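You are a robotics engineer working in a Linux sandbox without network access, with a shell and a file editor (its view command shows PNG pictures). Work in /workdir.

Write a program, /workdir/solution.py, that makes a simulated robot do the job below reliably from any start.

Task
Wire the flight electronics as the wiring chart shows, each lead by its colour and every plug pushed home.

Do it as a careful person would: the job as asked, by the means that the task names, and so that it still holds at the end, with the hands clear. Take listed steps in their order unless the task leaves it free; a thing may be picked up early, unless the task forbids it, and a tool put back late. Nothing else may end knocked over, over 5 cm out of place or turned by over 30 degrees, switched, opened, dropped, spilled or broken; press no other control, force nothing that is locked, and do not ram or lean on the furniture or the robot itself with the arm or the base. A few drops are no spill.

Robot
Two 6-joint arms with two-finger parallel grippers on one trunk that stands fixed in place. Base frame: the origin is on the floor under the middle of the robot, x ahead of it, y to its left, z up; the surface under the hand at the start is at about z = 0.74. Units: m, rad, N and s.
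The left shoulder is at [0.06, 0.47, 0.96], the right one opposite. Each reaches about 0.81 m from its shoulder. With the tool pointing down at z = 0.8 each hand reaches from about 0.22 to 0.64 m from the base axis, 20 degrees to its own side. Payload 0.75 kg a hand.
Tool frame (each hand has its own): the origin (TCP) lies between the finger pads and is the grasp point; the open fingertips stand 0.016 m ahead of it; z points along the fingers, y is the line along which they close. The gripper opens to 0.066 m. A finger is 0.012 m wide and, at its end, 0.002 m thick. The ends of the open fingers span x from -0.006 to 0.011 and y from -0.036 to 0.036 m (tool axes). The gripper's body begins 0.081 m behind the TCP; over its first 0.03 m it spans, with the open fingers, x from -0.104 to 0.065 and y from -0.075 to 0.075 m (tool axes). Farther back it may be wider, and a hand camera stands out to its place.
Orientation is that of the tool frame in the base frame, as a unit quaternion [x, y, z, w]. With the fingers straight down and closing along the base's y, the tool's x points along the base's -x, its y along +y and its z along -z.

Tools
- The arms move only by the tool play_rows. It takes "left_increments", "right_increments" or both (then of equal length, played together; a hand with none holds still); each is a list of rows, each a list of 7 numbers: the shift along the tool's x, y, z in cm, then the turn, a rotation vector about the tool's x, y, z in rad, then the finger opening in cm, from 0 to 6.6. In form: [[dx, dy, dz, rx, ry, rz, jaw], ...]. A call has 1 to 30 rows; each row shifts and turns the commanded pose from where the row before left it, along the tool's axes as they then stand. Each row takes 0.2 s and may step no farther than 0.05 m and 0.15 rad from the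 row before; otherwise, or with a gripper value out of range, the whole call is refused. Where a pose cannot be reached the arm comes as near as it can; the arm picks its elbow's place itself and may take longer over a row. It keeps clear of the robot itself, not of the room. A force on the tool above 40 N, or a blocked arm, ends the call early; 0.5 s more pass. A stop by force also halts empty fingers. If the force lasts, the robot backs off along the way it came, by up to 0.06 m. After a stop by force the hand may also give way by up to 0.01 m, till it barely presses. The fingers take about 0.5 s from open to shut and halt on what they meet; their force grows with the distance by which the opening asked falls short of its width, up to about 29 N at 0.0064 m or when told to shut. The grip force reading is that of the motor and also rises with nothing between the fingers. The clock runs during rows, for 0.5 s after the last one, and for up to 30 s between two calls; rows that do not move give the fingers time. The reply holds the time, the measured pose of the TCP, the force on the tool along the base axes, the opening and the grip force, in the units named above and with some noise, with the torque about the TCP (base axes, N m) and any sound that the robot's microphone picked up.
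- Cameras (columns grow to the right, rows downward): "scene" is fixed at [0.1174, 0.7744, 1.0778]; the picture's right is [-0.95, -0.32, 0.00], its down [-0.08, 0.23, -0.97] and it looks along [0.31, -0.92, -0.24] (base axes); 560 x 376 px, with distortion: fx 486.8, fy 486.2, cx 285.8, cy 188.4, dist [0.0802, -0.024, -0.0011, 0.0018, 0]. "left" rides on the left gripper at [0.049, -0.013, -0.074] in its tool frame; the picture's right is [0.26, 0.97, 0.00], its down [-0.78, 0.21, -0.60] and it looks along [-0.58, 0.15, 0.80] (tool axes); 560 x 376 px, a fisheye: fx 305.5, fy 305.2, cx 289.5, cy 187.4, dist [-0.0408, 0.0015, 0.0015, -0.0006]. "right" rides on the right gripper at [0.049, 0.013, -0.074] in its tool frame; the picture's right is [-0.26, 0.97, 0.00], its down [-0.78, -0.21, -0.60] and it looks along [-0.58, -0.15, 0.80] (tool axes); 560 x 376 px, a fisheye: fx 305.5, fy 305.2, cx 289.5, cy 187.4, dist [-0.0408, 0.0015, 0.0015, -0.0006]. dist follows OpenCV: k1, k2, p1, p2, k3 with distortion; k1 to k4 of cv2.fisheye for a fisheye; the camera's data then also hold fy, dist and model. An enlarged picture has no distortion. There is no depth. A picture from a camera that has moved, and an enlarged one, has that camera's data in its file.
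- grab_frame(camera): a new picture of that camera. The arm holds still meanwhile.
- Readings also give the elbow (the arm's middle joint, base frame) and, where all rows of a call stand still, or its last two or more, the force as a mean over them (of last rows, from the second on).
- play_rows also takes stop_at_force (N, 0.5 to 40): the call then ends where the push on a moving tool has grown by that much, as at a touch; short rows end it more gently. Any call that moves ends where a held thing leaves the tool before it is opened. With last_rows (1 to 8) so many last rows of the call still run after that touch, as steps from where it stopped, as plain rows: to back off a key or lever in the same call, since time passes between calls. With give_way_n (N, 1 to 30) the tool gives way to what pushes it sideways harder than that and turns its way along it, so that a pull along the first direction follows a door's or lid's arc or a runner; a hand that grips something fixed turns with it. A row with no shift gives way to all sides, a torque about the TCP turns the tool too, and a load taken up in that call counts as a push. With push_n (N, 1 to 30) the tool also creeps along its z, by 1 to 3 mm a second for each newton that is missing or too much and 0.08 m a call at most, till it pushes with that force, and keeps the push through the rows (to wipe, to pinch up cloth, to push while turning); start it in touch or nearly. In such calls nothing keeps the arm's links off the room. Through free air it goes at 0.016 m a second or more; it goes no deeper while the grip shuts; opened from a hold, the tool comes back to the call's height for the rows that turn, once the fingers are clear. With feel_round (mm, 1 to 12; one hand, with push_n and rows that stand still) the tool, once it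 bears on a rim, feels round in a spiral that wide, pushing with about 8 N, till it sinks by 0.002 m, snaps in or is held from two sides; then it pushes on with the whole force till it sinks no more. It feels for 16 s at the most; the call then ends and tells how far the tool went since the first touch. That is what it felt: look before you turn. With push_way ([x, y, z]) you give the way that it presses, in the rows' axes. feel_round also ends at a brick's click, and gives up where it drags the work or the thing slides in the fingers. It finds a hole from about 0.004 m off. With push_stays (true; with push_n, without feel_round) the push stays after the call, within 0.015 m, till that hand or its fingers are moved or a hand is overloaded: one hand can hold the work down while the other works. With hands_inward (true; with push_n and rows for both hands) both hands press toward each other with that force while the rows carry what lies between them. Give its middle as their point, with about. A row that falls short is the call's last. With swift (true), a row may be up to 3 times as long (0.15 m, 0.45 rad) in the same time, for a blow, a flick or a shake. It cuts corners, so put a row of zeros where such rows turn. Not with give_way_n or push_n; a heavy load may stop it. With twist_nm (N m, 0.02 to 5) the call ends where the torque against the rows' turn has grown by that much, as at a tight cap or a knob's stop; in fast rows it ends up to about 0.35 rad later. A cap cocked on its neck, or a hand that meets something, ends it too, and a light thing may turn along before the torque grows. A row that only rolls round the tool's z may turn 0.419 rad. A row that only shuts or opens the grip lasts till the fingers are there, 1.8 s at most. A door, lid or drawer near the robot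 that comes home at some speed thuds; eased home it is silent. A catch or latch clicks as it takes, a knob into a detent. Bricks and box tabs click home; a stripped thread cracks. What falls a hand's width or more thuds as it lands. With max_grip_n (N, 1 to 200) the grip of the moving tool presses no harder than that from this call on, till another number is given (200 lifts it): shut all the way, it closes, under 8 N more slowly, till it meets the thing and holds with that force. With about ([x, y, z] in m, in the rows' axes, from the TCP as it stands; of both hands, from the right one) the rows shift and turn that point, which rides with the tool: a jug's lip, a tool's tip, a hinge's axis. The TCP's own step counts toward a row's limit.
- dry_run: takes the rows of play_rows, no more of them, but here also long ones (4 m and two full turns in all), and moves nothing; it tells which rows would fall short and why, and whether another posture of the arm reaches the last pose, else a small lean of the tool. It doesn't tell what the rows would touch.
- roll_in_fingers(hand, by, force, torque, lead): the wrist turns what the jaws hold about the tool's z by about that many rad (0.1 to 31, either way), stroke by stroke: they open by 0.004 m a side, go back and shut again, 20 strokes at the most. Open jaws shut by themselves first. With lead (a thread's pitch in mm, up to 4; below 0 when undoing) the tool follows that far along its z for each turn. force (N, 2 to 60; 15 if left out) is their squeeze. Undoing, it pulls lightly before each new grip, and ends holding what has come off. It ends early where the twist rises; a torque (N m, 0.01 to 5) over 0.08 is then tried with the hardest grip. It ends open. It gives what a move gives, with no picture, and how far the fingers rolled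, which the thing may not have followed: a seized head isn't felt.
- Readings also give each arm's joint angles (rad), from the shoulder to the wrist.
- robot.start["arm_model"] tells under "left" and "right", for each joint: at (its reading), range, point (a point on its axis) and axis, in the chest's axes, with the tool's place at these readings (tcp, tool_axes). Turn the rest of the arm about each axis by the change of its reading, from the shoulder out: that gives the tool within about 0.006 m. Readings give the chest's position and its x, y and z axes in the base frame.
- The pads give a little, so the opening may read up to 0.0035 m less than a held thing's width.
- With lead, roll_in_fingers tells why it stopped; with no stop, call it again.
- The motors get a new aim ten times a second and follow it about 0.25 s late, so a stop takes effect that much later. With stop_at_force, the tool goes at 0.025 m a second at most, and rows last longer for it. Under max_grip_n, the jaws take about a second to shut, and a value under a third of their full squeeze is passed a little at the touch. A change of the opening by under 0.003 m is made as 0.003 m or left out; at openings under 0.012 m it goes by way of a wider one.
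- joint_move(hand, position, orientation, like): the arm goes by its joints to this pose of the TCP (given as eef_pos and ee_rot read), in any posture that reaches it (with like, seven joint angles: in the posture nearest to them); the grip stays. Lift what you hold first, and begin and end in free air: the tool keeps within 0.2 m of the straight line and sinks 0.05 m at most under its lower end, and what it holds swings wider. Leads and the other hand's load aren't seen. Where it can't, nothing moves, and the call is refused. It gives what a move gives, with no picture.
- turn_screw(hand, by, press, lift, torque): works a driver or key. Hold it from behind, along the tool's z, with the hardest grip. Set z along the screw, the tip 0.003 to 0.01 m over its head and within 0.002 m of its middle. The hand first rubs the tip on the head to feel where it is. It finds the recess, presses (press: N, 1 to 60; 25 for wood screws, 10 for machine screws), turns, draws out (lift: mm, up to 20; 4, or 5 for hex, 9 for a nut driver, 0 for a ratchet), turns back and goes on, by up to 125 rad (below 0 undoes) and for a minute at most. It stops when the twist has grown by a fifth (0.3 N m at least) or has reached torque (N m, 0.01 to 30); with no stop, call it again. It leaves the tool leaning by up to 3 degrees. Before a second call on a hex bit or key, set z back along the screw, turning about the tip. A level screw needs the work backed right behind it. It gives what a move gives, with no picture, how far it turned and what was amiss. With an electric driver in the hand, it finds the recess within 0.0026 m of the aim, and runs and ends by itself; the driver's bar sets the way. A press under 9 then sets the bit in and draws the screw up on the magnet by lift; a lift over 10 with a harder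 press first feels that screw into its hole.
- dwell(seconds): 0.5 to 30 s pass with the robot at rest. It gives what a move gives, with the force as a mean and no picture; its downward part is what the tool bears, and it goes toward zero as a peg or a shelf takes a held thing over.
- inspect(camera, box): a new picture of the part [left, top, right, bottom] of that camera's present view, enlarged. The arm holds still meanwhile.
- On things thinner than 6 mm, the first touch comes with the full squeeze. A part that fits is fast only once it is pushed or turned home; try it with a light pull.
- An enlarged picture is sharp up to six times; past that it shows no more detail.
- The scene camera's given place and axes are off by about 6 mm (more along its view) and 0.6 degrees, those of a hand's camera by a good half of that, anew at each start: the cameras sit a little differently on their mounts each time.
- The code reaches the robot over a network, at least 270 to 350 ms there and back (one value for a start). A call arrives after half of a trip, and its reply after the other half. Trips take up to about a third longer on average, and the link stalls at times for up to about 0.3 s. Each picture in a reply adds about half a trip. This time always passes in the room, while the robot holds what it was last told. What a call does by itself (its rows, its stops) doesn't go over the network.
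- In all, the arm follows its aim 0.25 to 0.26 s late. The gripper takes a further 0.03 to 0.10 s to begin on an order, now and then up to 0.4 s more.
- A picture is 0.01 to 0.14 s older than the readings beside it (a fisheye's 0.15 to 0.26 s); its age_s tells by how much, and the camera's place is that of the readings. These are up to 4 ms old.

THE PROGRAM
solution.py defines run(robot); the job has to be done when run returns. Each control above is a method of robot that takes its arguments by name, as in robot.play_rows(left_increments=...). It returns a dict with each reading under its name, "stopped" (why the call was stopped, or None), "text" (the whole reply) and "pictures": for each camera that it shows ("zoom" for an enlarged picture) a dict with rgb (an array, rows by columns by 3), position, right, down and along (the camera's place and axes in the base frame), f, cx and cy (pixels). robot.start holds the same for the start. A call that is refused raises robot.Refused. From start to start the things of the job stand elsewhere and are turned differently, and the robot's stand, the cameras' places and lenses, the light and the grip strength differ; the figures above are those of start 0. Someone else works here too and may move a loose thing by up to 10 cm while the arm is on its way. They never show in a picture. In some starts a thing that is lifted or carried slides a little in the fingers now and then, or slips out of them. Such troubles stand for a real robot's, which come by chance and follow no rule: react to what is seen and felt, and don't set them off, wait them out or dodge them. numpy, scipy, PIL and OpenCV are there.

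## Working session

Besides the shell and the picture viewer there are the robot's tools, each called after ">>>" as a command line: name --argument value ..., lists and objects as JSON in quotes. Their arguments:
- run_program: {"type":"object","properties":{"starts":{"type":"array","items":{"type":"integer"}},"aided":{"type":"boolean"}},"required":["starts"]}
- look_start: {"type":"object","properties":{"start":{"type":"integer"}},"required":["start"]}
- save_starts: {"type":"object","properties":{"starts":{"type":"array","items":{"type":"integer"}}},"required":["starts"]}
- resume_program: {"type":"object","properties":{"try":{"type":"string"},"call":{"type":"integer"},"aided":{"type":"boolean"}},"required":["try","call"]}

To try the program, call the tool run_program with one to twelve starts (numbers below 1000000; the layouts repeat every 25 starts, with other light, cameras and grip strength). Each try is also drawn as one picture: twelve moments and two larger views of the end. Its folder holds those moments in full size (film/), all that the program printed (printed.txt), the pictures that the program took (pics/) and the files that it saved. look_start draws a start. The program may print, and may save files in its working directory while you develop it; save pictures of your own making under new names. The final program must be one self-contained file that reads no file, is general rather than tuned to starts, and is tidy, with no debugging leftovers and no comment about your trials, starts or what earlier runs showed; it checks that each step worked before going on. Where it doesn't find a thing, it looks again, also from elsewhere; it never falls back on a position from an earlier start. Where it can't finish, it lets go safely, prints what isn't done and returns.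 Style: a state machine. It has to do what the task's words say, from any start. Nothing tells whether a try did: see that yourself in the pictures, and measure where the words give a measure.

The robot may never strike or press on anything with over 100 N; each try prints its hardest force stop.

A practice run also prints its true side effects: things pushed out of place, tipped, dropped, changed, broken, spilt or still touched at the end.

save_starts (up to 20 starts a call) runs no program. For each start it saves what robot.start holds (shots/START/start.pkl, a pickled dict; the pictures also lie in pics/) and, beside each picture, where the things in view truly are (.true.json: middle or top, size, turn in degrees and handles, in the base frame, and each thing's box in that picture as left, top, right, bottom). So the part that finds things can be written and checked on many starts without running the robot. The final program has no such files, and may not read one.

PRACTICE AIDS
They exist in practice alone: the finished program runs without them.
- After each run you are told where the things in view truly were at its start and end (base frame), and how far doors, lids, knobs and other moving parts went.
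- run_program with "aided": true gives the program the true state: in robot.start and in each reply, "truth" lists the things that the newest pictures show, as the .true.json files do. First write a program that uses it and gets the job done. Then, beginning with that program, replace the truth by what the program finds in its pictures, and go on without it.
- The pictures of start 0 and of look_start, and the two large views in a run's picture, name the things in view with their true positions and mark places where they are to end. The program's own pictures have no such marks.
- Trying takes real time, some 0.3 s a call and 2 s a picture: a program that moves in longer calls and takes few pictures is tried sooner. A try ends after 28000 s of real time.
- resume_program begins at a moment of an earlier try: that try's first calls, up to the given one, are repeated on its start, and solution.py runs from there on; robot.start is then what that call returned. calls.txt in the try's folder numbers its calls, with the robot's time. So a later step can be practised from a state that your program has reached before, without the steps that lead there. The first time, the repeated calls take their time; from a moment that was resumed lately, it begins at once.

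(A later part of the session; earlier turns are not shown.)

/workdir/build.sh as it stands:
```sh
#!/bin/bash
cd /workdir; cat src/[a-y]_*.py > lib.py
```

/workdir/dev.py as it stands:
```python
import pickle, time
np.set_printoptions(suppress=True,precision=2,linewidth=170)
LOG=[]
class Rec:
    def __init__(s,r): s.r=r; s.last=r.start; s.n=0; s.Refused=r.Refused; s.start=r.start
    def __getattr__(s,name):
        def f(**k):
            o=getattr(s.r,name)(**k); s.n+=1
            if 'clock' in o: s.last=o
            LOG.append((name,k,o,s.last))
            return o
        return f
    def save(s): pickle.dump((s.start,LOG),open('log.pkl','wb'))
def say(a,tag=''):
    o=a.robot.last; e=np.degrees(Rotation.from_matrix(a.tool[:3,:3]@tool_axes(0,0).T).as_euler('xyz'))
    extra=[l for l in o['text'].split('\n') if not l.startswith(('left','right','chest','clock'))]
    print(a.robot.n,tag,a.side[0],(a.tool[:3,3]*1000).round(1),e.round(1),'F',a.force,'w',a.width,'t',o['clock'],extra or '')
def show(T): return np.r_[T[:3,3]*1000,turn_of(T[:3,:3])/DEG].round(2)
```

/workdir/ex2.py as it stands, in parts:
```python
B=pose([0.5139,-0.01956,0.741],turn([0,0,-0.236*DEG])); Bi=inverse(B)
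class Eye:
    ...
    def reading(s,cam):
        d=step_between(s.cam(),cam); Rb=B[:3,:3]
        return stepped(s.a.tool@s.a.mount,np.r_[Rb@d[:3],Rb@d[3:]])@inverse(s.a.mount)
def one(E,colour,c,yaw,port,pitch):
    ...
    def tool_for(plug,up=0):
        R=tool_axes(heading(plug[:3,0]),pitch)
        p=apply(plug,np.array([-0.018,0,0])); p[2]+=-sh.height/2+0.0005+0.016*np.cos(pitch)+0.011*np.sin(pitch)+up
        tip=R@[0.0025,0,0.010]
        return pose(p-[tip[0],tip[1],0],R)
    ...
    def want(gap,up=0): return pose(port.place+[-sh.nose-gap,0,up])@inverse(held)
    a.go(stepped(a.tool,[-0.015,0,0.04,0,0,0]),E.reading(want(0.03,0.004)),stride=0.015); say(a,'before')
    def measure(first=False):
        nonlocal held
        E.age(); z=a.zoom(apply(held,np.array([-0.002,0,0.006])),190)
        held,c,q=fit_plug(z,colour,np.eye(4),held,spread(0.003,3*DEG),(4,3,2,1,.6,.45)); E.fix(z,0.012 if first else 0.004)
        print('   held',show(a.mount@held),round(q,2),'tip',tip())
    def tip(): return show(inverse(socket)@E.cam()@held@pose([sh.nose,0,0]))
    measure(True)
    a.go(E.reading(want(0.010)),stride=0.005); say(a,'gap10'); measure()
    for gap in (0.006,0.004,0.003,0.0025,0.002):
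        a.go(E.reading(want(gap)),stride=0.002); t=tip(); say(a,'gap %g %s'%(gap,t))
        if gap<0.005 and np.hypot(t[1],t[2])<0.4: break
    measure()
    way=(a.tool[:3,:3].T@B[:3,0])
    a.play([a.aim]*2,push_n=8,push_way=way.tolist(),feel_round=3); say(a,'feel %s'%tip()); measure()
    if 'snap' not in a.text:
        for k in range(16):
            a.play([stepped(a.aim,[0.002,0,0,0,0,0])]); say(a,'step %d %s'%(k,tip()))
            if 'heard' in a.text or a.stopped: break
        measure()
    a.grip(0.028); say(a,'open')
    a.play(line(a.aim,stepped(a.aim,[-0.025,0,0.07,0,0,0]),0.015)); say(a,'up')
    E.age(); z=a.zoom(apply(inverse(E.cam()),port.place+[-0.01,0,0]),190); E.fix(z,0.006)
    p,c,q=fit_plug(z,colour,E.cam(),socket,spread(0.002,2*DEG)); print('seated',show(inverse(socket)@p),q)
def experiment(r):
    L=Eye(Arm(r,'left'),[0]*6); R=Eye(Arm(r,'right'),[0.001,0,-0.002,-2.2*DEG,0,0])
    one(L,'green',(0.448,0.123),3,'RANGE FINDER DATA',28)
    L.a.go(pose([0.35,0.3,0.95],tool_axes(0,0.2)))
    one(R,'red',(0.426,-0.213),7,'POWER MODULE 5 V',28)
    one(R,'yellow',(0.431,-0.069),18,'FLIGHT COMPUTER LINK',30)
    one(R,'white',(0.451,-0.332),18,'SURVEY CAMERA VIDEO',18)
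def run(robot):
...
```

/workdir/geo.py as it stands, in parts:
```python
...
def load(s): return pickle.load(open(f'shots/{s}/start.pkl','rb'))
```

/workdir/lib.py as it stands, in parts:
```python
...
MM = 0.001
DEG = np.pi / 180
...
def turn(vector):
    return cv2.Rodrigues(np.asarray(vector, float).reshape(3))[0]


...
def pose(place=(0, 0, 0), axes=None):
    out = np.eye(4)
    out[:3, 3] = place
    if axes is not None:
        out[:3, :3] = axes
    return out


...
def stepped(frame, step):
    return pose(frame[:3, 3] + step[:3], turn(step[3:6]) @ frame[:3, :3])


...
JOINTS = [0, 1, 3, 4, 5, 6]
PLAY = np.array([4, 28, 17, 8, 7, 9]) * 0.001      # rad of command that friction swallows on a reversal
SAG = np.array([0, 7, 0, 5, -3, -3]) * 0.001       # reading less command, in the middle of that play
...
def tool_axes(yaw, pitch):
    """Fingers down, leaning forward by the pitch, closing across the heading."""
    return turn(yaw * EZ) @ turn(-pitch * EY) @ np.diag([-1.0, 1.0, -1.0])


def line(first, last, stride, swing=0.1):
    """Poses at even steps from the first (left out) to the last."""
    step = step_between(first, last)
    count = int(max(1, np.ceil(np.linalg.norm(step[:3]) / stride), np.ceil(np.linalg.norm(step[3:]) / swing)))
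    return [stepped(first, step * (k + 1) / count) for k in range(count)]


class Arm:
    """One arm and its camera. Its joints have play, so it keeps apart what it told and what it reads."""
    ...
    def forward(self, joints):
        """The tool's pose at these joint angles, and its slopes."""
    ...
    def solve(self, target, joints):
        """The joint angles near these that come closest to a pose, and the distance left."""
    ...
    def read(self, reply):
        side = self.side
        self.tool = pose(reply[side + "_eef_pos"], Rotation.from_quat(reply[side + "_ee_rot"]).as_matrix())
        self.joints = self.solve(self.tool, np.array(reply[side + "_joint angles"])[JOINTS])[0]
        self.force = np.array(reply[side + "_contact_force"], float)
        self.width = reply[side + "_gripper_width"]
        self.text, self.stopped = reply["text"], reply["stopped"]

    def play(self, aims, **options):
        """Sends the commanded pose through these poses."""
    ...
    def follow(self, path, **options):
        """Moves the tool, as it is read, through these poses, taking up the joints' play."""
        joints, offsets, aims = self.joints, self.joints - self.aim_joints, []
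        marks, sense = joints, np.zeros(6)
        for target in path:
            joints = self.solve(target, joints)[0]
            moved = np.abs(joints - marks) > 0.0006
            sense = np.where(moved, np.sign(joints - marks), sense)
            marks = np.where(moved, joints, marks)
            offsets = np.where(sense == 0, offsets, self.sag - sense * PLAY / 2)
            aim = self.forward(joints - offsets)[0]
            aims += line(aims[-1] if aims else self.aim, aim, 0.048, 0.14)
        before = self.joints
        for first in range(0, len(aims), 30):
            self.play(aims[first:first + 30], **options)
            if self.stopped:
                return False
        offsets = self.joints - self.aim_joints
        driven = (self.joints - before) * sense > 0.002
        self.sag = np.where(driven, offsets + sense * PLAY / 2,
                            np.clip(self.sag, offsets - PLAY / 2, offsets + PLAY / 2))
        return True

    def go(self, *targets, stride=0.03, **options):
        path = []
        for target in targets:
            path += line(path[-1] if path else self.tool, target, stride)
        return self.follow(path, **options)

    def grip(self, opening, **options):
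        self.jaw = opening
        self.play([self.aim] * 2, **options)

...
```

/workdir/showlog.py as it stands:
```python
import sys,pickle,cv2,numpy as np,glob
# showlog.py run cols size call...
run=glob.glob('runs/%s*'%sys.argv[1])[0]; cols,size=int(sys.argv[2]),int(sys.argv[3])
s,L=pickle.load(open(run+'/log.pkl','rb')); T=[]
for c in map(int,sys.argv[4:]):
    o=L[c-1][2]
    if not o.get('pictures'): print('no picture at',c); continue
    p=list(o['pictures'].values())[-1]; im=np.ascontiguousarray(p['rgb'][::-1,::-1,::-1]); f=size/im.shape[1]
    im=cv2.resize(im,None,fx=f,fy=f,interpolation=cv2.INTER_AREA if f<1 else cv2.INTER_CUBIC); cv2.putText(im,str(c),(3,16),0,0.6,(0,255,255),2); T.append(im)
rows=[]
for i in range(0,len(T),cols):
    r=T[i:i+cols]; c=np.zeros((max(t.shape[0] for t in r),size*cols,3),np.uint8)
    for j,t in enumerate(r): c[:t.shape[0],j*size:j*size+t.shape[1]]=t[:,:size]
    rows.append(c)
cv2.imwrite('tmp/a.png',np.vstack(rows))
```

```bash
cd /workdir && cat > ex3.py <<'EOF'
def experiment(r):
    a=Arm(r,'right'); a.jaw=0.012
    def raw(rows,**k): a.read(r.play_rows(right_increments=[[float(v) for v in x]+[1.2] for x in rows],**k))
    T=pose([0.38,-0.10,0.84],tool_axes(0,28*DEG))
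    a.go(T); a.go(stepped(T,[0.02,0,0,0,0,0]),stride=0.005); R=a.aim[:3,:3].copy()
    def bx(mm,rot=0): return list(R.T@np.array([mm,0,0])/10)+[0,rot,0]
    pats={'1.5':[bx(1.5)],'1.5+tiny':[bx(1.5),bx(0.001)],'5x.3':[bx(.3)]*5,'10x.1':[bx(.1)]*10,'1.5+0':[bx(1.5),[0]*6],'1.2+.3':[bx(1.2),bx(.3)],'2x.75':[bx(.75)]*2,'.45':[bx(.45)],'1.5rot':[bx(1.5,1e-4)],'1.5rot+tiny':[bx(1.5,1e-3),bx(.001)]}
    for name,rows in pats.items():
        if a.tool[0,3]>0.455: raw([bx(-25)]*3); raw([bx(5)]*3)
        raw(rows); P=[];Q=[]
        for k in range(9):
            raw(rows); P.append(a.tool[:3,3]*1000); Q.append(np.array(r.last['right_joint angles'])[JOINTS]*1000)
        X=np.c_[np.arange(9),np.ones(9)]; P=np.c_[P,Q]; c=np.linalg.lstsq(X,P,rcond=None)[0]; E=P-X@c
        print(name,'slope',c[0],'sd',E.std(0)*1.13); print('    y',E[:,1])
def run(robot):
    r=Rec(robot)
    try: experiment(r)
    finally: r.save()
EOF
cat lib.py dev.py ex3.py > solution.py
```

```text
(no output)
```

>>> run_program --starts '[0]'

```text
start 0: the program ran to its end; ended at 150 s after 106 calls; force stops 0; side effects: none; picture: runs/013_start0/film.png
truly, at the start (base frame, m): green lead middle [0.327, 0.09, 0.742]; green plug middle [0.448, 0.123, 0.745], turned -87.0 degrees; green plug middle [0.451, 0.067, 0.745], turned -87.0 degrees; blue lead middle [0.343, 0.218, 0.742]; blue plug middle [0.452, 0.275, 0.745], turned -75.0 degrees; blue plug middle [0.466, 0.221, 0.745], turned -75.0 degrees; red lead middle [0.303, -0.2, 0.742]; red plug middle [0.419, -0.157, 0.746], turned -83.0 degrees; red plug middle [0.426, -0.213, 0.746], turned -83.0 degrees; yellow lead middle [0.306, -0.08, 0.742]; yellow plug middle [0.414, -0.016, 0.746], turned -72.0 degrees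; yellow plug middle [0.431, -0.069, 0.746], turned -72.0 degrees; orange lead middle [0.288, -0.428, 0.742]; orange plug middle [0.401, -0.378, 0.746], turned -79.0 degrees; orange plug middle [0.412, -0.433, 0.746], turned -79.0 degrees; white lead middle [0.325, -0.344, 0.742]
truly, at the end (base frame, m): green lead middle [0.327, 0.09, 0.742]; green plug middle [0.448, 0.123, 0.745], turned -87.0 degrees; green plug middle [0.451, 0.067, 0.745], turned -87.0 degrees; blue lead middle [0.343, 0.218, 0.742]; blue plug middle [0.452, 0.275, 0.745], turned -75.0 degrees; blue plug middle [0.466, 0.221, 0.745], turned -75.0 degrees; red lead middle [0.303, -0.2, 0.742]; red plug middle [0.419, -0.157, 0.746], turned -83.0 degrees; red plug middle [0.426, -0.213, 0.746], turned -83.0 degrees; yellow lead middle [0.306, -0.08, 0.742]; yellow plug middle [0.414, -0.016, 0.746], turned -72.0 degrees; yellow plug middle [0.431, -0.069, 0.746], turned -72.0 degrees; orange lead middle [0.288, -0.428, 0.742]; orange plug middle [0.401, -0.378, 0.746], turned -79.0 degrees; orange plug middle [0.412, -0.433, 0.746], turned -79.0 degrees; white lead middle [0.325, -0.344, 0.742]
1.5 slope [ 1.47  0.01 -0.06 -2.72  2.37 -4.07  1.35  0.   -4.02] sd [0.12 0.36 0.48 0.7  1.12 0.9  0.56 0.   0.92]
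    y [ 0.23 -0.47 -0.08  0.42  0.11 -0.49  0.4   0.1  -0.21]
1.5+tiny slope [ 1.39  0.12  0.07 -2.32  2.32 -4.68  1.67  0.83 -4.1 ] sd [0.5  0.59 0.44 1.03 1.42 2.43 1.12 0.68 1.28]
    y [-0.46  0.41  0.79 -0.23 -0.66 -0.58  0.8  -0.03 -0.05]
5x.3 slope [ 1.59  0.02  0.23 -2.7   2.45 -5.22  2.4   1.17 -4.92] sd [0.53 0.45 0.33 1.2  0.98 2.04 1.21 1.21 1.58]
    y [ 0.59 -0.33 -0.26  0.02 -0.2   0.38 -0.44 -0.36  0.61]
10x.1 slope [ 0.78 -0.07  0.41 -1.38  0.73 -2.92  1.47  1.65 -3.15] sd [0.29 0.36 0.23 0.86 0.68 1.28 0.96 1.03 1.03]
    y [-0.33 -0.06  0.1   0.27 -0.27  0.7   0.06 -0.07 -0.41]
1.5+0 slope [ 1.4   0.04  0.03 -2.17  2.77 -5.37  1.92  1.37 -4.18] sd [0.23 0.51 0.21 0.86 0.65 2.16 0.73 1.06 1.3 ]
    y [ 0.26 -0.18 -0.42 -0.25  0.51  0.27 -0.36  0.8  -0.64]
1.2+.3 slope [ 1.59 -0.17  0.02 -3.07  2.13 -3.97  1.38  0.12 -4.18] sd [0.47 0.59 0.33 1.11 1.88 2.35 0.67 0.32 0.99]
    y [ 0.69 -0.24  0.33 -0.3  -0.83 -0.36  0.2  -0.33  0.84]
2x.75 slope [ 1.61  0.09 -0.05 -2.72  2.95 -5.38  1.87  0.57 -4.52] sd [0.38 0.32 0.26 0.54 0.91 1.66 0.67 0.82 0.64]
    y [ 0.11 -0.19 -0.48  0.33  0.23  0.14  0.05  0.25 -0.44]
.45 slope [ 0.48 -0.06  0.01 -0.88  0.72 -1.35  0.42  0.15 -1.47] sd [0.28 0.3  0.16 0.76 0.67 0.97 0.71 0.3  1.13]
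    y [ 0.1  -0.03  0.23 -0.21 -0.04  0.12 -0.42 -0.25  0.51]
1.5rot slope [ 1.5   0.07 -0.02 -2.58  3.   -5.38  1.73  1.08 -4.43] sd [0.41 0.39 0.45 1.29 1.32 1.14 1.05 0.91 0.99]
    y [-0.18  0.35 -0.72  0.31  0.13  0.36  0.09  0.02 -0.35]
1.5rot+tiny slope [ 1.52  0.2   0.3  -2.73  2.22 -5.67  3.28  1.83 -6.03] sd [0.36 0.47 0.64 1.05 2.13 3.14 3.64 2.7  3.93]
    y [ 0.02  0.43 -0.57 -0.36  0.84 -0.35 -0.25  0.16  0.06]
```

```bash
cd /workdir
cat > stiff2.py <<'EOF'
from lib import *
import pickle
np.set_printoptions(suppress=True,precision=2,linewidth=190)
s,L=pickle.load(open('runs/011_start0/log.pkl','rb'))
class R: start=s
for h,c0,c1 in (('left',16,30),('right',49,58),('right',86,97),('right',115,124)):
    a=Arm(R,h); a.read(L[c0-1][2]); aim=a.tool; print(h,c0,np.degrees(a.joints))
    for n,k,o,l in L[c0:c1]:
        if n!='play_rows': continue
        for r in k[h+'_increments']: aim=aim@pose(np.array(r[:3])/100,turn(r[3:6]))
        a.read(o); qc=a.solve(aim,a.joints)[0]; J=a.forward(a.joints)[1]
        W=-np.r_[o[h+'_contact_force'],o[h+'_torque']]
        print('  dq',((qc-a.joints)*1000).round(0),'tau',J.T@W,'W',W)
EOF
python stiff2.py; python - <<'EOF'
import pickle
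s,L=pickle.load(open('/workdir/runs/011_start0/log.pkl','rb'))
for c in (16,49,86,115): print(L[c-1][2]['text'].split('\n')[-3:])
EOF
```

```text
left 16 [ 35.63  32.67 103.12 -34.76  24.99  60.88]
  dq [-3.  4. -9.  6.  3. -5.] tau [ 0.24 -0.12 -2.37 -0.22 -1.06 -0.01] W [ 6.6  -4.5  -2.3   0.12  0.05  0.05]
  dq [ -6.   7. -13.  11.   2. -10.] tau [ 0.33 -0.39 -3.72 -0.26 -1.65  0.07] W [10.   -6.9  -3.1   0.13  0.11  0.14]
  dq [-10.   7. -16.  12.   2. -15.] tau [-0.22 -0.21 -4.66 -0.42 -2.04  0.1 ] W [13.6  -7.8  -4.8   0.12  0.03  0.17]
  dq [-14.   7. -17.  12.  -1. -14.] tau [-0.98 -1.03 -5.51 -0.65 -2.18  0.08] W [15.6  -7.2  -3.7   0.11 -0.02  0.15]
  dq [-15.   9. -22.  14.   4. -17.] tau [-1.27 -0.61 -5.06 -0.63 -1.98  0.1 ] W [15.3  -6.4  -4.3   0.12 -0.03  0.17]
  dq [-17.   6. -15.  10.  -0. -13.] tau [-0.28 -0.97 -5.41 -0.5  -2.33  0.12] W [14.6  -8.3  -3.8   0.09 -0.04  0.18]
  dq [-19.  10. -18.  10.  -1. -14.] tau [-0.58 -0.86 -5.09 -0.52 -2.14  0.1 ] W [14.3  -7.4  -3.6   0.1   0.02  0.16]
  dq [-21.   7. -15.  10.  -1. -11.] tau [-0.63 -0.84 -4.74 -0.53 -1.97  0.07] W [13.4  -6.7  -3.3   0.12 -0.02  0.14]
  dq [-23.   7. -19.  11.   0. -15.] tau [-1.03 -0.65 -5.03 -0.57 -2.1   0.11] W [15.   -6.8  -4.2   0.09 -0.02  0.17]
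  dq [-25.   8. -21.   7.  -3. -14.] tau [-0.95 -0.61 -6.69 -0.77 -2.99  0.07] W [20.   -9.8  -6.3   0.09 -0.03  0.12]
  dq [-27.   9. -22.  -0.  -9. -10.] tau [-1.29  0.28 -7.31 -0.79 -3.46  0.09] W [ 23.9  -11.3   -9.3    0.04   0.1    0.12]
  dq [-29.  13. -29.  -1.  -9. -12.] tau [-1.43  0.88 -7.67 -0.87 -3.75  0.07] W [ 26.2  -12.3  -11.3    0.06   0.09   0.11]
  dq [-33.  15. -31.   4. -15. -21.] tau [-1.74  1.24 -9.01 -1.05 -4.52  0.08] W [ 31.2  -14.5  -13.9    0.01   0.08   0.09]
right 49 [ 41.75  39.55  89.5  -26.07  37.38  59.28]
  dq [-3.  4. -8.  3.  2. -8.] tau [ 0.92 -1.73 -4.05 -0.26 -1.91  0.01] W [ 8.3   8.4  -0.2  -0.21  0.2  -0.1 ]
  dq [ -5.   7. -11.  -4.  -1.  -4.] tau [-0.07 -1.04 -4.41 -0.44 -2.22  0.07] W [11.6   8.6  -2.5  -0.17  0.16 -0.15]
  dq [ -8.   8. -12.  -6.  -8.  -7.] tau [ 0.42 -1.14 -6.   -0.51 -3.23  0.05] W [15.6  12.6  -4.2  -0.17  0.19 -0.13]
  dq [-10.  10. -15.  -8. -12.  -7.] tau [-0.28  0.22 -6.03 -0.73 -3.54 -0.05] W [19.   13.2  -7.7  -0.2   0.23 -0.03]
  dq [-14.  11. -18.  -7. -14. -12.] tau [ 0.11  0.41 -6.57 -0.71 -4.03 -0.06] W [20.4  15.1  -9.   -0.16  0.18 -0.01]
  dq [-16.  10. -22.  -5. -14. -18.] tau [ 0.04  0.36 -6.92 -0.86 -4.29 -0.13] W [21.5  15.5  -9.5  -0.13  0.1   0.08]
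  dq [-19.  10. -26.  -3. -14. -23.] tau [-0.56 -0.14 -7.66 -1.03 -4.51 -0.1 ] W [23.7  15.8  -9.1  -0.16  0.17  0.04]
  dq [-21.  10. -29.  -6. -14. -25.] tau [-0.22 -0.39 -8.23 -1.03 -4.87 -0.09] W [24.5  17.2  -9.3  -0.15  0.11  0.03]
right 86 [ 48.73  46.45  74.07 -26.12  46.43  65.98]
  dq [-2.  3. -6. -1. -0. -4.] tau [ 0.83 -2.11 -4.48 -0.33 -2.33  0.07] W [ 9.4  11.   -0.   -0.26  0.24 -0.2 ]
  dq [ -5.   3.  -3.  -6. -10.  -6.] tau [ 0.35 -1.61 -5.26 -0.6  -3.05 -0.02] W [13.5  13.4  -2.2  -0.28  0.24 -0.11]
  dq [ -8.   6.  -8.  -6. -12.  -9.] tau [ 0.34 -0.75 -5.47 -0.6  -3.53 -0.03] W [15.7  15.3  -4.6  -0.25  0.26 -0.08]
  dq [-11.   6.  -8.  -9. -17. -12.] tau [ 0.25 -0.31 -6.33 -0.76 -4.35 -0.09] W [19.3  18.2  -6.8  -0.22  0.23 -0.  ]
  dq [-13.   8. -10. -11. -22. -15.] tau [-0.35 -0.93 -7.18 -1.01 -4.75 -0.11] W [21.8  19.   -6.4  -0.2   0.25  0.02]
  dq [-16.  12. -18.  -9. -19. -20.] tau [ 0.21  0.13 -6.57 -0.83 -4.8  -0.19] W [21.   19.3  -8.3  -0.12  0.22  0.15]
  dq [-19.  12. -19. -10. -26. -23.] tau [ 0.46  0.49 -7.47 -0.86 -5.61 -0.18] W [ 24.2   22.9  -10.3   -0.17   0.24   0.11]
  dq [-22.  12. -19. -12. -31. -22.] tau [-0.52  0.29 -8.25 -1.2  -6.17 -0.21] W [ 27.6   23.5  -11.    -0.04   0.19   0.2 ]
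  dq [-24.  12. -23. -12. -29. -27.] tau [-0.87 -0.04 -8.25 -1.3  -6.09 -0.21] W [ 27.5   22.5  -10.4    0.02   0.14   0.23]
  dq [-23.  10. -22. -14. -30. -28.] tau [-0.14 -0.72 -9.11 -1.22 -6.54 -0.21] W [28.4  25.   -9.8  -0.05  0.21  0.2 ]
right 115 [ 3.64 33.   95.44 -1.08 54.08  4.12]
  dq [ -0.   5. -10.  -0.   5.  -5.] tau [-0.03 -0.42 -2.23 -0.06 -1.15 -0.02] W [ 7.2   0.3  -1.1  -0.03  0.3   0.02]
  dq [ -1.   8. -14.  -1.   1.  -4.] tau [-0.27 -1.54 -5.2  -0.17 -2.71  0.02] W [15.3   0.3  -1.5  -0.09  0.35 -0.02]
  dq [ -1.  10. -20.  -1.  -1.  -1.] tau [ 0.09 -0.89 -5.6  -0.01 -3.22  0.08] W [17.7   1.4  -3.9  -0.13  0.35 -0.08]
  dq [ -1.  12. -22.  -1.  -7.   4.] tau [-0.36 -0.89 -6.63 -0.17 -3.93  0.09] W [21.3   0.6  -5.2  -0.12  0.37 -0.09]
  dq [ -1.  13. -25.  -2. -12.  10.] tau [-0.25 -0.5  -7.49 -0.17 -4.62  0.16] W [25.    1.2  -7.3  -0.25  0.45 -0.15]
  dq [ -2.  13. -26.  -2. -19.  16.] tau [-0.19  0.02 -8.14 -0.12 -5.26  0.24] W [28.2   1.7  -9.6  -0.31  0.49 -0.23]
  dq [ -2.  15. -31.  -2. -23.  23.] tau [ 0.33  0.29 -9.28  0.09 -6.14  0.32] W [ 32.5    3.3  -11.8   -0.38   0.52  -0.3 ]
  dq [ -2.  16. -32.  -2. -30.  27.] tau [  0.08   0.72 -10.28  -0.03  -6.97   0.39] W [ 36.8    3.1  -14.2   -0.47   0.59  -0.36]
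['chest position: [0.0, -0.0001, 0.96]', 'chest axes: [[1.0, 0.0, 0.0], [0.0, 1.0, 0.0], [0.0, 0.0, 1.0]]', 'stopped in row 2 (left hand): it sank and bears again, or is held from two sides; the commanded pose is now the measured one']
['chest axes: [[1.0, 0.0, 0.0001], [0.0, 1.0, 0.0], [-0.0001, 0.0, 1.0]]', 'stops so far: 1, the hardest at 40 N', 'stopped in row 2 (right hand): it sank and bears again, or is held from two sides; the commanded pose is now the measured one']
['chest axes: [[1.0, 0.0, -0.0001], [0.0, 1.0, 0.0], [0.0001, 0.0, 1.0]]', 'stops so far: 1, the hardest at 40 N', 'stopped in row 2 (right hand): it sank and bears again, or is held from two sides; the commanded pose is now the measured one']
['chest axes: [[1.0, 0.0001, 0.0001], [-0.0001, 1.0, 0.0], [-0.0001, 0.0, 1.0]]', 'stops so far: 2, the hardest at 40 N', 'stopped in row 2 (right hand): it sank and bears again, or is held from two sides; the commanded pose is now the measured one']
```

```bash
cd /workdir
python - <<'EOF'
s=open('src/e_arm.py').read()
s=s.replace("PLAY = np.array([4, 28, 17, 8, 7, 9]) * 0.001 ","STIFFNESS = np.array([65, 250, 280, 70, 140, 12])  # N m per rad\nPLAY = np.array([3, 28, 17, 5, 5, 5]) * 0.001 ")
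s=s.replace('''        self.sag = np.where(driven, offsets + sense * PLAY / 2,
                            np.clip(self.sag, offsets - PLAY / 2, offsets + PLAY / 2))
''','''        self.sag = self.sag + np.where(driven, 0.4, 0) * (offsets + sense * PLAY / 2 - self.sag)
''')
open('src/e_arm.py','w').write(s)
s=open('ex2.py').read()
i=s.index("    a.go(E.reading(want(0.010))"); j=s.index("    a.grip(0.028)")
s=s[:i]+'''    a.go(E.reading(want(0.030)),E.reading(want(0.012)),stride=0.006); say(a,'gap12'); measure()
    Rb=B[:3,:3]
    def slide(*moves):
        aims=[]
        for d,n in moves:
            for k in range(n): aims.append(stepped(aims[-1] if aims else a.aim,np.r_[Rb@np.array(d)/n,0,0,0]))
        a.play(aims)
    t=tip()[:3]*MM; DEEP=0.004; hit=False
    slide(([-t[0]-0.0025,-t[1],-t[2]],3),([0.0025+DEEP,0,0],9))
    for k in range(8):
        t=tip()[:3]*MM; say(a,'poke %s'%tip())
        if t[0]>DEEP-0.0016: hit=True; break
        slide(([-0.012-DEEP,0,0],2),([0.0095,-0.6*t[1],-0.6*t[2]],3),([0.0025+DEEP,0,0],9))
    measure()
    if hit:
        t=tip()[:3]*MM; base=stepped(a.aim,np.r_[Rb@[sh.nose-t[0],0,0],0,0,0]); z0=a.tool[2,3]
        for P in (3,8,13,18,23,28):
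            q=a.solve(base,a.joints)[0]; J=a.forward(a.joints)[1]
            a.play(line(a.aim,a.forward(q+J[:3].T@(Rb[:,0]*P)/STIFFNESS)[0],0.003 if P==3 else 0.006)); say(a,'push %d %s'%(P,tip()))
            if 'heard' in a.text or a.stopped: break
            base=stepped(base,[0,0,z0-a.tool[2,3],0,0,0])
        if not a.stopped: a.play(line(a.aim,a.forward(a.joints-a.sag)[0],0.02)); say(a,'relax %s'%tip())
        measure()
'''+s[j:]
s=s.replace("+0.0005+0.016","-0.0015+0.016")
s=s.replace("'RANGE FINDER DATA',28","'RANGE FINDER DATA',20").replace("'POWER MODULE 5 V',28","'POWER MODULE 5 V',20").replace("'SURVEY CAMERA VIDEO',18","'SURVEY CAMERA VIDEO',15")
open('ex4.py','w').write(s)
EOF
./build.sh; cat lib.py dev.py ex4.py > solution.py; python -c "import solution"
cat > pr.sh <<'EOF'
#!/bin/bash
sed -e "s/'stops so far[^']*',\? \?//" -e 's/the commanded pose is now the measured one/CMD=MEAS/' -e 's/(the readings are from after the stop)//' -e 's/  */ /g' -e "s/'[A-Z 0-9]*': 0.0[0-9]\?,\? \?//g" /workdir/runs/$1*/printed.txt | cut -c1-${2:-220}
EOF
chmod +x pr.sh
sed -i "s/^def run(robot):/import sys\ndef run(robot):/; s/^    finally: r.save()/    finally: r.save(); print('.'*4100)/" ex4.py; cat lib.py dev.py ex4.py > solution.py; tail -6 solution.py
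```

```text
    one(R,'white',(0.451,-0.332),18,'SURVEY CAMERA VIDEO',15)
import sys
def run(robot):
    r=Rec(robot)
    try: experiment(r)
    finally: r.save(); print('.'*4100)
```

```bash
cd /workdir && sed -i "s/; print('.'\*4100)//; /^import sys$/d" ex4.py && cat >> dev.py <<'EOF'
import builtins, io
TRACE=io.StringIO()
def print(*a): builtins.print(*a,file=TRACE)
_save=Rec.save
def _both(s): _save(s); open('trace.txt','w').write(TRACE.getvalue())
Rec.save=_both
EOF
sed -i 's/printed.txt/trace.txt/' pr.sh; cat lib.py dev.py ex4.py > solution.py; python -c "import solution"
```

```text
(no output)
```

>>> run_program --starts '[0]'

```text
start 0: the program ran to its end; ended at 201 s after 89 calls; force stops 0; side effects: none; picture: runs/014_start0/film.png
truly, at the start (base frame, m): green lead middle [0.327, 0.09, 0.742]; green plug middle [0.448, 0.123, 0.745], turned -87.0 degrees; green plug middle [0.451, 0.067, 0.745], turned -87.0 degrees; blue lead middle [0.343, 0.218, 0.742]; blue plug middle [0.452, 0.275, 0.745], turned -75.0 degrees; blue plug middle [0.466, 0.221, 0.745], turned -75.0 degrees; red lead middle [0.303, -0.2, 0.742]; red plug middle [0.419, -0.157, 0.746], turned -83.0 degrees; red plug middle [0.426, -0.213, 0.746], turned -83.0 degrees; yellow lead middle [0.306, -0.08, 0.742]; yellow plug middle [0.414, -0.016, 0.746], turned -72.0 degrees; yellow plug middle [0.431, -0.069, 0.746], turned -72.0 degrees; orange lead middle [0.288, -0.428, 0.742]; orange plug middle [0.401, -0.378, 0.746], turned -79.0 degrees; orange plug middle [0.412, -0.433, 0.746], turned -79.0 degrees; white lead middle [0.325, -0.344, 0.742]
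truly, at the end (base frame, m): green lead middle [0.35, 0.157, 0.745]; green plug middle [0.484, 0.22, 0.755], turned -79.0 degrees; green plug middle [0.451, 0.067, 0.746], turned -100.0 degrees; blue lead middle [0.343, 0.218, 0.742]; blue plug middle [0.452, 0.275, 0.745], turned -75.0 degrees; blue plug middle [0.466, 0.221, 0.745], turned -75.0 degrees; red lead middle [0.341, -0.18, 0.742]; red plug middle [0.421, -0.154, 0.746], turned -100.0 degrees; red plug middle [0.485, -0.157, 0.746], turned -81.0 degrees; yellow lead middle [0.337, -0.091, 0.743]; yellow plug middle [0.414, -0.015, 0.746], turned -74.0 degrees; yellow plug middle [0.482, -0.079, 0.746], turned -80.0 degrees; orange lead middle [0.288, -0.428, 0.742]; orange plug middle [0.401, -0.378, 0.746], turned -79.0 degrees; orange plug middle [0.411, -0.432, 0.746], turned -79.0 degrees; white lead middle [0.344, -0.39, 0.744]
```

```bash
cd /workdir; ./pr.sh 014
```

```text
===== green RANGE FINDER DATA
1 hover l [444. 123.6 783.5] [ 0.1 -19.9 3.2] F [ 1.1 -2.6 4.3] w 0.0351 t 3.1 
 fix [ 3.3 -2. 4.7 2.7 0.3 0.5] {'NDER DATA': 0.1, 'UNIT DATA': 0.92, }
plug [-50.78 140.4 7.19 -0.04 0.61 2.79] 0.9166666666666666
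4 down l [442.9 121.4 759.3] [ -0. -22.5 3.2] F [ 1.4 -1.7 4.4] w 0.0351 t 5.8 
5 grip l [442.6 121.7 758.2] [ 0. -22.7 2.7] F [ 0.7 -0.4 4. ] w 0.0096 t 7.3 
6 before l [449.8 219.8 788.2] [ 0.1 -23.2 -0.2] F [ 7.7 -6.8 -6. ] w 0.0096 t 10.1 
 fix [ 1.5 -1. 0.9 0.9 0. 0.1] {'NDER DATA': 0.67}
 held [ -16. -0.37 17.11 0.73 -158.42 1.05] 0.69 tip [-31.03 0.1 5.26 0.77 -0.69 -0.51]
8 gap12 l [468.5 218.4 782.7] [ -1.2 -22.4 0.6] F [-7.8 6. 2.6] w 0.0096 t 12.3 
 fix [ 1.1 -1.2 -0.7 0.3 -0.2 0.1] {'NDER DATA': 0.69}
 held [ -15.59 -0.4 16.59 0.36 -157.69 0.73] 0.66 tip [-12.77 -1.45 -0.94 -0.62 0.2 0.01]
10 poke [ 0.58 -0.72 -0.44 -0.6 0.56 0.48] l [481.9 218.8 783.4] [ -1.1 -22. 1. ] F [-14.7 9.2 7.4] w 0.0096 t 16.1 
11 poke [ 0.65 -0.27 -1.81 -0.42 0.67 0.16] l [482. 219.4 782.1] [ -0.9 -21.9 0.6] F [-13.9 7.8 3.6] w 0.0096 t 19.7 
12 poke [ 0.53 -0.23 -2.27 -0.4 0.78 0.05] l [481.9 219.5 781.7] [ -0.9 -21.8 0.5] F [-12.1 7.7 2.5] w 0.0096 t 23.4 
13 poke [-0.1 -0.32 -2.24 -0.25 0.89 -0.15] l [481.3 219.5 781.8] [ -0.7 -21.7 0.3] F [-12.3 6.9 2.2] w 0.0096 t 27.0 
14 poke [-1.44 -0.3 -1.78 -0.04 1.14 0. ] l [480. 219.4 782.4] [ -0.5 -21.4 0.3] F [-13.7 8.7 0.4] w 0.0096 t 30.7 
15 poke [-1.64 -0.21 -1.48 -0.04 1.14 0. ] l [479.8 219.5 782.7] [ -0.5 -21.4 0.3] F [-14.5 7.6 0.8] w 0.0096 t 34.3 
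16 poke [-2.18 -0.11 -1.41 -0.05 1.37 0. ] l [479.3 219.6 782.9] [ -0.5 -21.2 0.3] F [-15.4 8.5 1.2] w 0.0096 t 37.9 
17 poke [-3.2 1.73 -0.37 -0.14 1.48 0.45] l [478.3 221.2 784. ] [ -0.6 -21.1 0.8] F [-18.5 9.2 3.5] w 0.0096 t 41.6 
 fix [ 1.7 -1.7 -0.5 0.5 0.2 0.1] {'NDER DATA': 0.6}
 held [ -16.68 -0.08 15.73 -0.93 -163.29 -4.16] 0.66 tip [-1.11 0.14 1.19 -3.39 -3.94 0.62]
20 open l [487. 220.9 786.7] [ -0.7 -22. 0.4] F [-6.1 4.5 0.4] w 0.0278 t 47.1 
21 up l [466.4 219.8 852.5] [ -0.7 -22.1 0.4] F [ 8.1 -6.6 -4.8] w 0.0278 t 48.9 
 fix [ 1.3 0. 2.4 1. -0.6 0.3] {'NDER DATA': 1.0}
seated [ 1.31 0.56 -5.35 -0.15 -0.51 -0.56] 0.16666666666666666
===== red POWER MODULE 5 V
24 hover r [ 419.4 -213.2 783.7] [ -0. -17.6 6.9] F [2.1 1.2 3.5] w 0.0351 t 54.8 
 fix [ 0.4 -0.2 -3. -2. 0.4 -0.7] {'ODULE 5 V': 0.22, 'DULE 12 V': 1.0, 'ERA VIDEO': 0.5}
plug [ -69.38 -195.79 5.8 -0.02 -0.46 7. ] 0.9528301886792453
27 down r [ 422.9 -217.7 758.6] [ 0.8 -18.1 5.8] F [2.2 2.4 4. ] w 0.0351 t 57.5 
28 grip r [ 422.8 -217.9 758. ] [ 0.8 -18. 5.9] F [-3.6 -3.1 5.1] w 0.0107 t 58.9 
29 before r [ 454.4 -157.7 786.8] [ 0.9 -17.2 -1.1] F [-7. -8.2 1.8] w 0.0107 t 61.5 
 fix [ 0.8 0.8 -4.5 -2.9 -0.1 -0.1] {'ODULE 5 V': 0.88, }
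 held [ -15.38 3.14 5.66 -1.06 -169.3 6.65] 0.38 tip [-31.21 2.22 14.22 4.2 -9.48 0.7 ]
31 gap12 r [ 473.6 -159.7 775.8] [-3.6 -8.1 -0.7] F [-9.7 -8.9 2.9] w 0.0107 t 63.9 
 fix [ 1.6 -1.3 -4.4 -2.9 -0.5 -0.1] {'ODULE 5 V': 0.75, }
 held [-12.72 3.87 -6.49 1.03 177.61 -9.29] 0.24 tip [-15.99 -0.93 11.88 1. -12.9 0.37]
33 poke [ -6.07 4.76 -3.45 0.67 -11.85 0.58] r [ 483.3 -154.2 760.9] [-4. -7. -0.4] F [-19.6 -10.8 4. ] w 0.0107 t 67.7 
34 poke [ -6.14 -0.87 -2.64 0.32 -11.4 0.34] r [ 483.1 -159.8 761.9] [-4.3 -6.6 -0.7] F [-20.5 -12.9 4.3] w 0.0107 t 71.3 
35 poke [ -6.35 1.09 -0.84 0.44 -11.39 0.57] r [ 482.9 -157.9 763.7] [-4.2 -6.6 -0.4] F [-19.6 -12.9 2.1] w 0.0107 t 74.9 
36 poke [ -6.24 -1.53 -0.54 0.32 -11.4 0.46] r [ 483. -160.5 764. ] [-4.3 -6.6 -0.6] F [-18.9 -11.5 3.9] w 0.0107 t 78.6 
37 poke [ -6.08 0.9 -0.19 0.44 -11.51 0.57] r [ 483.2 -158.1 764.3] [-4.2 -6.7 -0.4] F [-17.3 -10.9 3.6] w 0.0107 t 82.2 
38 poke [ -6.14 -0.87 -0.14 0.32 -11.4 0.34] r [ 483.1 -159.8 764.4] [-4.3 -6.6 -0.7] F [-20.8 -13.5 4.3] w 0.0107 t 85.8 
39 poke [ -6.08 0.6 0.01 0.44 -11.51 0.57] r [ 483.2 -158.4 764.5] [-4.2 -6.7 -0.4] F [-19. -12.1 3.7] w 0.0107 t 89.5 
40 poke [ -6.09 -1.29 0.16 0.43 -11.63 0.35] r [ 483.2 -160.2 764.6] [-4.2 -6.8 -0.7] F [-17.1 -11.7 2.9] w 0.0107 t 93.1 
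 fix [ 1.6 -1.1 -4.2 -3. -1. -0.2] {'ODULE 5 V': 0.99, }
 held [ -9.76 4.58 -16.1 3.97 170.66 -10.44] 0.24 tip [-10.98 2.16 10.43 0.83 -18.26 2.72]
43 open r [ 492.2 -161.7 767.5] [-3.7 -7.7 -0.9] F [-10.6 -8.1 0.8] w 0.0278 t 98.7 
44 up r [ 469.5 -162.5 828.9] [-4.1 -7.3 -0.7] F [12.2 10. -4.6] w 0.0278 t 100.5 
 fix [ 1.5 -0.6 -4.3 -3.3 -1.3 -0.1] {'ODULE 5 V': 0.7, 'DULE 12 V': 0.35}
seated [-1.53 -4.28 0.38 -0.21 -1.9 -8.22] 0.10810810810810811
===== yellow FLIGHT COMPUTER LINK
46 hover r [418.9 -69.8 782.5] [ 1. -27. 19.1] F [1. 3.1 3.7] w 0.0348 t 103.7 
 fix [ 0.1 1. -4.9 -2.4 0.9 -0.6] {'PUTER GPS': 0.58, 'TER POWER': 0.94, 'UTER LINK': 0.6, 'DIO POWER': 0.18}
plug [-66.77 -50.17 6.33 0.03 -0.71 18.16] 0.9807692307692307
49 down r [424.4 -78.7 759.9] [ 0.7 -27.6 16.9] F [1.1 1.7 4. ] w 0.0348 t 106.3 
50 grip r [425.3 -79.5 759.5] [ 0.5 -27.8 17. ] F [-0.1 -0.1 4.1] w 0.0159 t 107.8 
51 before r [449.1 -85.4 789.2] [ 0.8 -27.1 -1.7] F [ -6.5 -10. 2. ] w 0.0159 t 110.1 
 fix [ 0.2 0.4 -7.4 -4.2 1.4 0.3] {'UTER LINK': 0.84}
 held [ -13.68 1.91 20.23 0.06 -151.15 -2.31] 0.75 tip [-27.84 0.09 5.33 -1.05 -2.63 -1.01]
53 gap12 r [465.1 -86.7 785.2] [ 1.7 -24.2 -1. ] F [-7.6 -9.9 2.1] w 0.0159 t 112.3 
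 fix [ -0.7 -0.1 -10. -5.3 1.5 0.1] {'UTER LINK': 0.82}
 held [ -13.52 2.02 19.9 -0.14 -151.41 -1.61] 0.71 tip [-12.28 -1.06 -0.53 -0.04 -1.18 0.45]
55 poke [ 1.01 0.82 -1.13 -0.31 -0.72 0.05] r [478.4 -84.6 784.9] [ 1.4 -23.8 -1.2] F [-14.6 -13.9 5.6] w 0.0159 t 116.1 
56 poke [ 1.09 0.71 -1.93 -0.4 -0.73 0.5 ] r [478.5 -85. 784.1] [ 1.3 -23.8 -0.7] F [-11. -11.5 2.1] w 0.0159 t 119.7 
57 poke [ 0.98 0.9 -2.11 -0.31 -0.6 0.64] r [478.4 -84.9 784. ] [ 1.4 -23.6 -0.6] F [-11.4 -11.7 1.2] w 0.0159 t 123.4 
58 poke [ 0.08 -0.25 -2.13 -0.53 -0.6 0.59] r [477.5 -86. 784. ] [ 1.2 -23.6 -0.6] F [-10. -9.9 -0.1] w 0.0159 t 127.0 
59 poke [-0.13 0.15 -0.9 -0.53 -0.48 0.59] r [477.3 -85.6 785.3] [ 1.2 -23.5 -0.6] F [-10.4 -11.7 0. ] w 0.0159 t 130.7 
60 poke [-0.13 0.25 -0.6 -0.53 -0.48 0.59] r [477.3 -85.5 785.6] [ 1.2 -23.5 -0.6] F [-12.8 -11. 0.4] w 0.0159 t 134.3 
61 poke [ 0.17 0.82 0.7 -0.56 -0.48 0.7 ] r [477.6 -85. 786.9] [ 1.2 -23.5 -0.5] F [-13. -12.8 0.8] w 0.0159 t 137.9 
62 poke [ 0.57 0.15 0.21 -0.44 -0.49 0.73] r [478. -85.7 786.4] [ 1.3 -23.5 -0.5] F [-11.8 -11.7 0.3] w 0.0159 t 141.6 
 fix [ 0.2 0.8 -5.1 -3.5 0.5 0.1] {'UTER LINK': 0.83}
 held [ -12.92 2.12 20.38 -0.08 -149.07 -0.49] 0.73 tip [-0.15 0.47 0.54 0.31 3.72 0.21]
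65 open r [477.9 -84.7 786.8] [ 1.1 -23.4 -0.4] F [-0.6 -1.3 -0.4] w 0.0278 t 147.6 
66 up r [462.6 -86. 849.8] [ 1.2 -23.9 -1.1] F [ 9.4 10.4 -4.8] w 0.0278 t 149.4 
 fix [ 2.2 -1.4 -2.7 -2.5 0.8 0.1] {'TER POWER': 0.82, 'UTER LINK': 0.99, 'ODULE 5 V': 0.38}
seated [-1.02 -1.86 -0.67 0.7 -0.03 0.91] 0.18181818181818182
===== white SURVEY CAMERA VIDEO
68 hover r [ 444.8 -334.1 785.2] [ 0.2 -12.7 17.7] F [3. 0.5 2.7] w 0.0348 t 153.2 
 fix [ 1.2 -0.9 -2.3 -1.2 -0.8 -1.3] {'DIO POWER': 0.47, 'ADIO LINK': 1.0, 'DIO VIDEO': 0.36, }
plug [ -48.07 -314.04 5.86 -0.18 -1.43 18.34] 0.9658119658119658
71 down r [ 446.4 -334.2 762. ] [ 1.7 -14.3 17.8] F [2.6 1.9 4.1] w 0.0348 t 155.9 
72 grip r [ 446.7 -334.8 761.9] [ 1.7 -14.5 18. ] F [1.3 0. 8. ] w 0.018 t 157.4 
73 before r [ 458. -446.1 793.3] [ 2.4 -13.1 -0.2] F [-7.9 -0.6 1.7] w 0.018 t 160.5 
 fix [ 0.7 -2.5 -1.9 -1.2 -0.7 -1.3] {'ERA VIDEO': 0.99}
 held [ -12.25 2.36 18.35 -2.47 -168.12 0.14] 0.58 tip [-28.23 4.19 5.18 0.6 -2.07 2.49]
75 gap12 r [ 476.7 -447.2 789.8] [ 2.1 -11.2 -2.6] F [-9.8 -0.1 1.6] w 0.018 t 162.7 
 fix [ 0.8 -2.7 -1.7 -1.3 -0.8 -1.3] {'ERA VIDEO': 0.87}
 held [ -12.18 2.35 18.32 -2.38 -167.84 0.19] 0.58 tip [-9.8 1.48 1.11 0.2 0.02 -0.18]
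77 poke [ 1.52 0.2 -0.04 0.09 0.36 -0.18] r [ 488.1 -448.5 788.8] [ 2. -10.9 -2.6] F [-13.1 0.2 6.1] w 0.018 t 166.4 
78 poke [ 1.29 0.24 -0.38 0.08 0.48 -0.07] r [ 487.9 -448.5 788.5] [ 2. -10.8 -2.5] F [-12.8 0.8 5. ] w 0.018 t 170.1 
79 poke [-0.08 -0.66 -0.34 0.08 0.36 -0.07] r [ 486.5 -449.4 788.5] [ 2. -10.9 -2.5] F [-13.9 -0.3 2.9] w 0.018 t 173.8 
80 poke [ 1.52 -0.01 0.47 0.07 0.36 0.04] r [ 488.1 -448.8 789.3] [ 2. -10.9 -2.4] F [-13.7 0.8 4.4] w 0.018 t 177.4 
81 poke [ 0.62 -0.21 0.47 0.07 0.36 0.04] r [ 487.2 -449. 789.3] [ 2. -10.9 -2.4] F [-13.6 0. 2.7] w 0.018 t 181.1 
82 poke [ 1.02 -0.31 0.67 0.07 0.36 0.04] r [ 487.6 -449.1 789.5] [ 2. -10.9 -2.4] F [-13.1 -0.1 4.7] w 0.018 t 184.8 
83 poke [ 0.75 -0.41 0.91 0.07 0.25 0.04] r [ 487.3 -449.2 789.7] [ 2. -11. -2.4] F [-12.9 -0.6 4. ] w 0.018 t 188.4 
84 poke [ 0.62 -0.41 0.97 0.07 0.36 0.04] r [ 487.2 -449.2 789.8] [ 2. -10.9 -2.4] F [-11.5 0.2 2.6] w 0.018 t 192.0 
 fix [ 0.8 -2.8 -1.6 -1.2 -0.8 -1.3] {'ERA VIDEO': 0.82}
 held [ -11.89 2.11 18.56 -1.01 -166.65 0.34] 0.61 tip [ 0.23 -0.85 0.42 0.34 1.53 -0.83]
87 open r [ 487.3 -449.5 789.7] [ 1.9 -11. -2.6] F [-0.9 -0.5 -0.3] w 0.0278 t 198.4 
88 up r [ 468.5 -450.5 854.7] [ 1.8 -10.8 -2.5] F [10. 0. -4.2] w 0.0278 t 200.3 
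 fix [ 0.3 -3.3 -1.5 -1.6 -1.3 -1.4] {'ERA VIDEO': 0.83}
seated [0. 0. 0. 0. 0. 0.] 0.0
```

```bash
cd /workdir && python showlog.py 014 4 390 9 18 30 32 54 63 76 85
```

```text
no picture at 18
no picture at 63
no picture at 85
```

View /workdir/tmp/a.png

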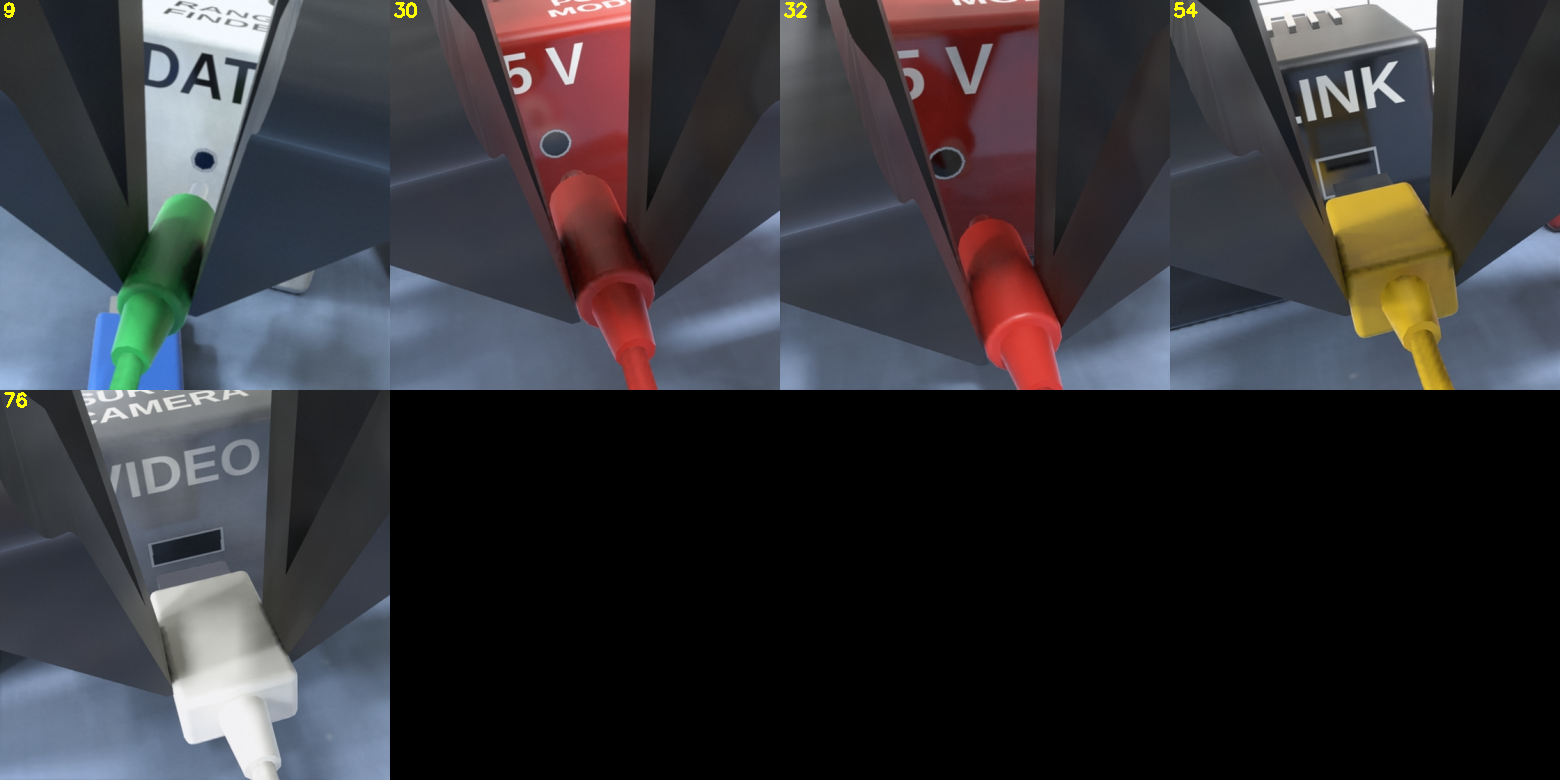

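```bash
cd /workdir && python - <<'EOF'
import pickle,cv2,numpy as np
s,L=pickle.load(open('runs/014_start0/log.pkl','rb'))
print([(i+1,x[0][:4]) for i,x in enumerate(L) if x[0]!='play_rows'])
T=[]
for c,(u,v) in ((19,(280,265)),(64,(235,255)),(86,(270,265))):
    p=L[c-1][2]['pictures']['zoom']; im=p['rgb'][::-1,::-1,::-1][v-130:v+130,u-130:u+130]; im=(255*(im/255.)**0.7).astype(np.uint8)
    T.append(cv2.resize(im,None,fx=2,fy=2,interpolation=cv2.INTER_CUBIC))
cv2.imwrite('tmp/a.png',np.hstack(T))
EOF
```

```text
[(2, 'grab'), (3, 'insp'), (7, 'insp'), (9, 'insp'), (19, 'insp'), (22, 'insp'), (25, 'grab'), (26, 'insp'), (30, 'insp'), (32, 'insp'), (42, 'insp'), (45, 'insp'), (47, 'grab'), (48, 'insp'), (52, 'insp'), (54, 'insp'), (64, 'insp'), (67, 'insp'), (69, 'grab'), (70, 'insp'), (74, 'insp'), (76, 'insp'), (86, 'insp'), (89, 'insp')]
```

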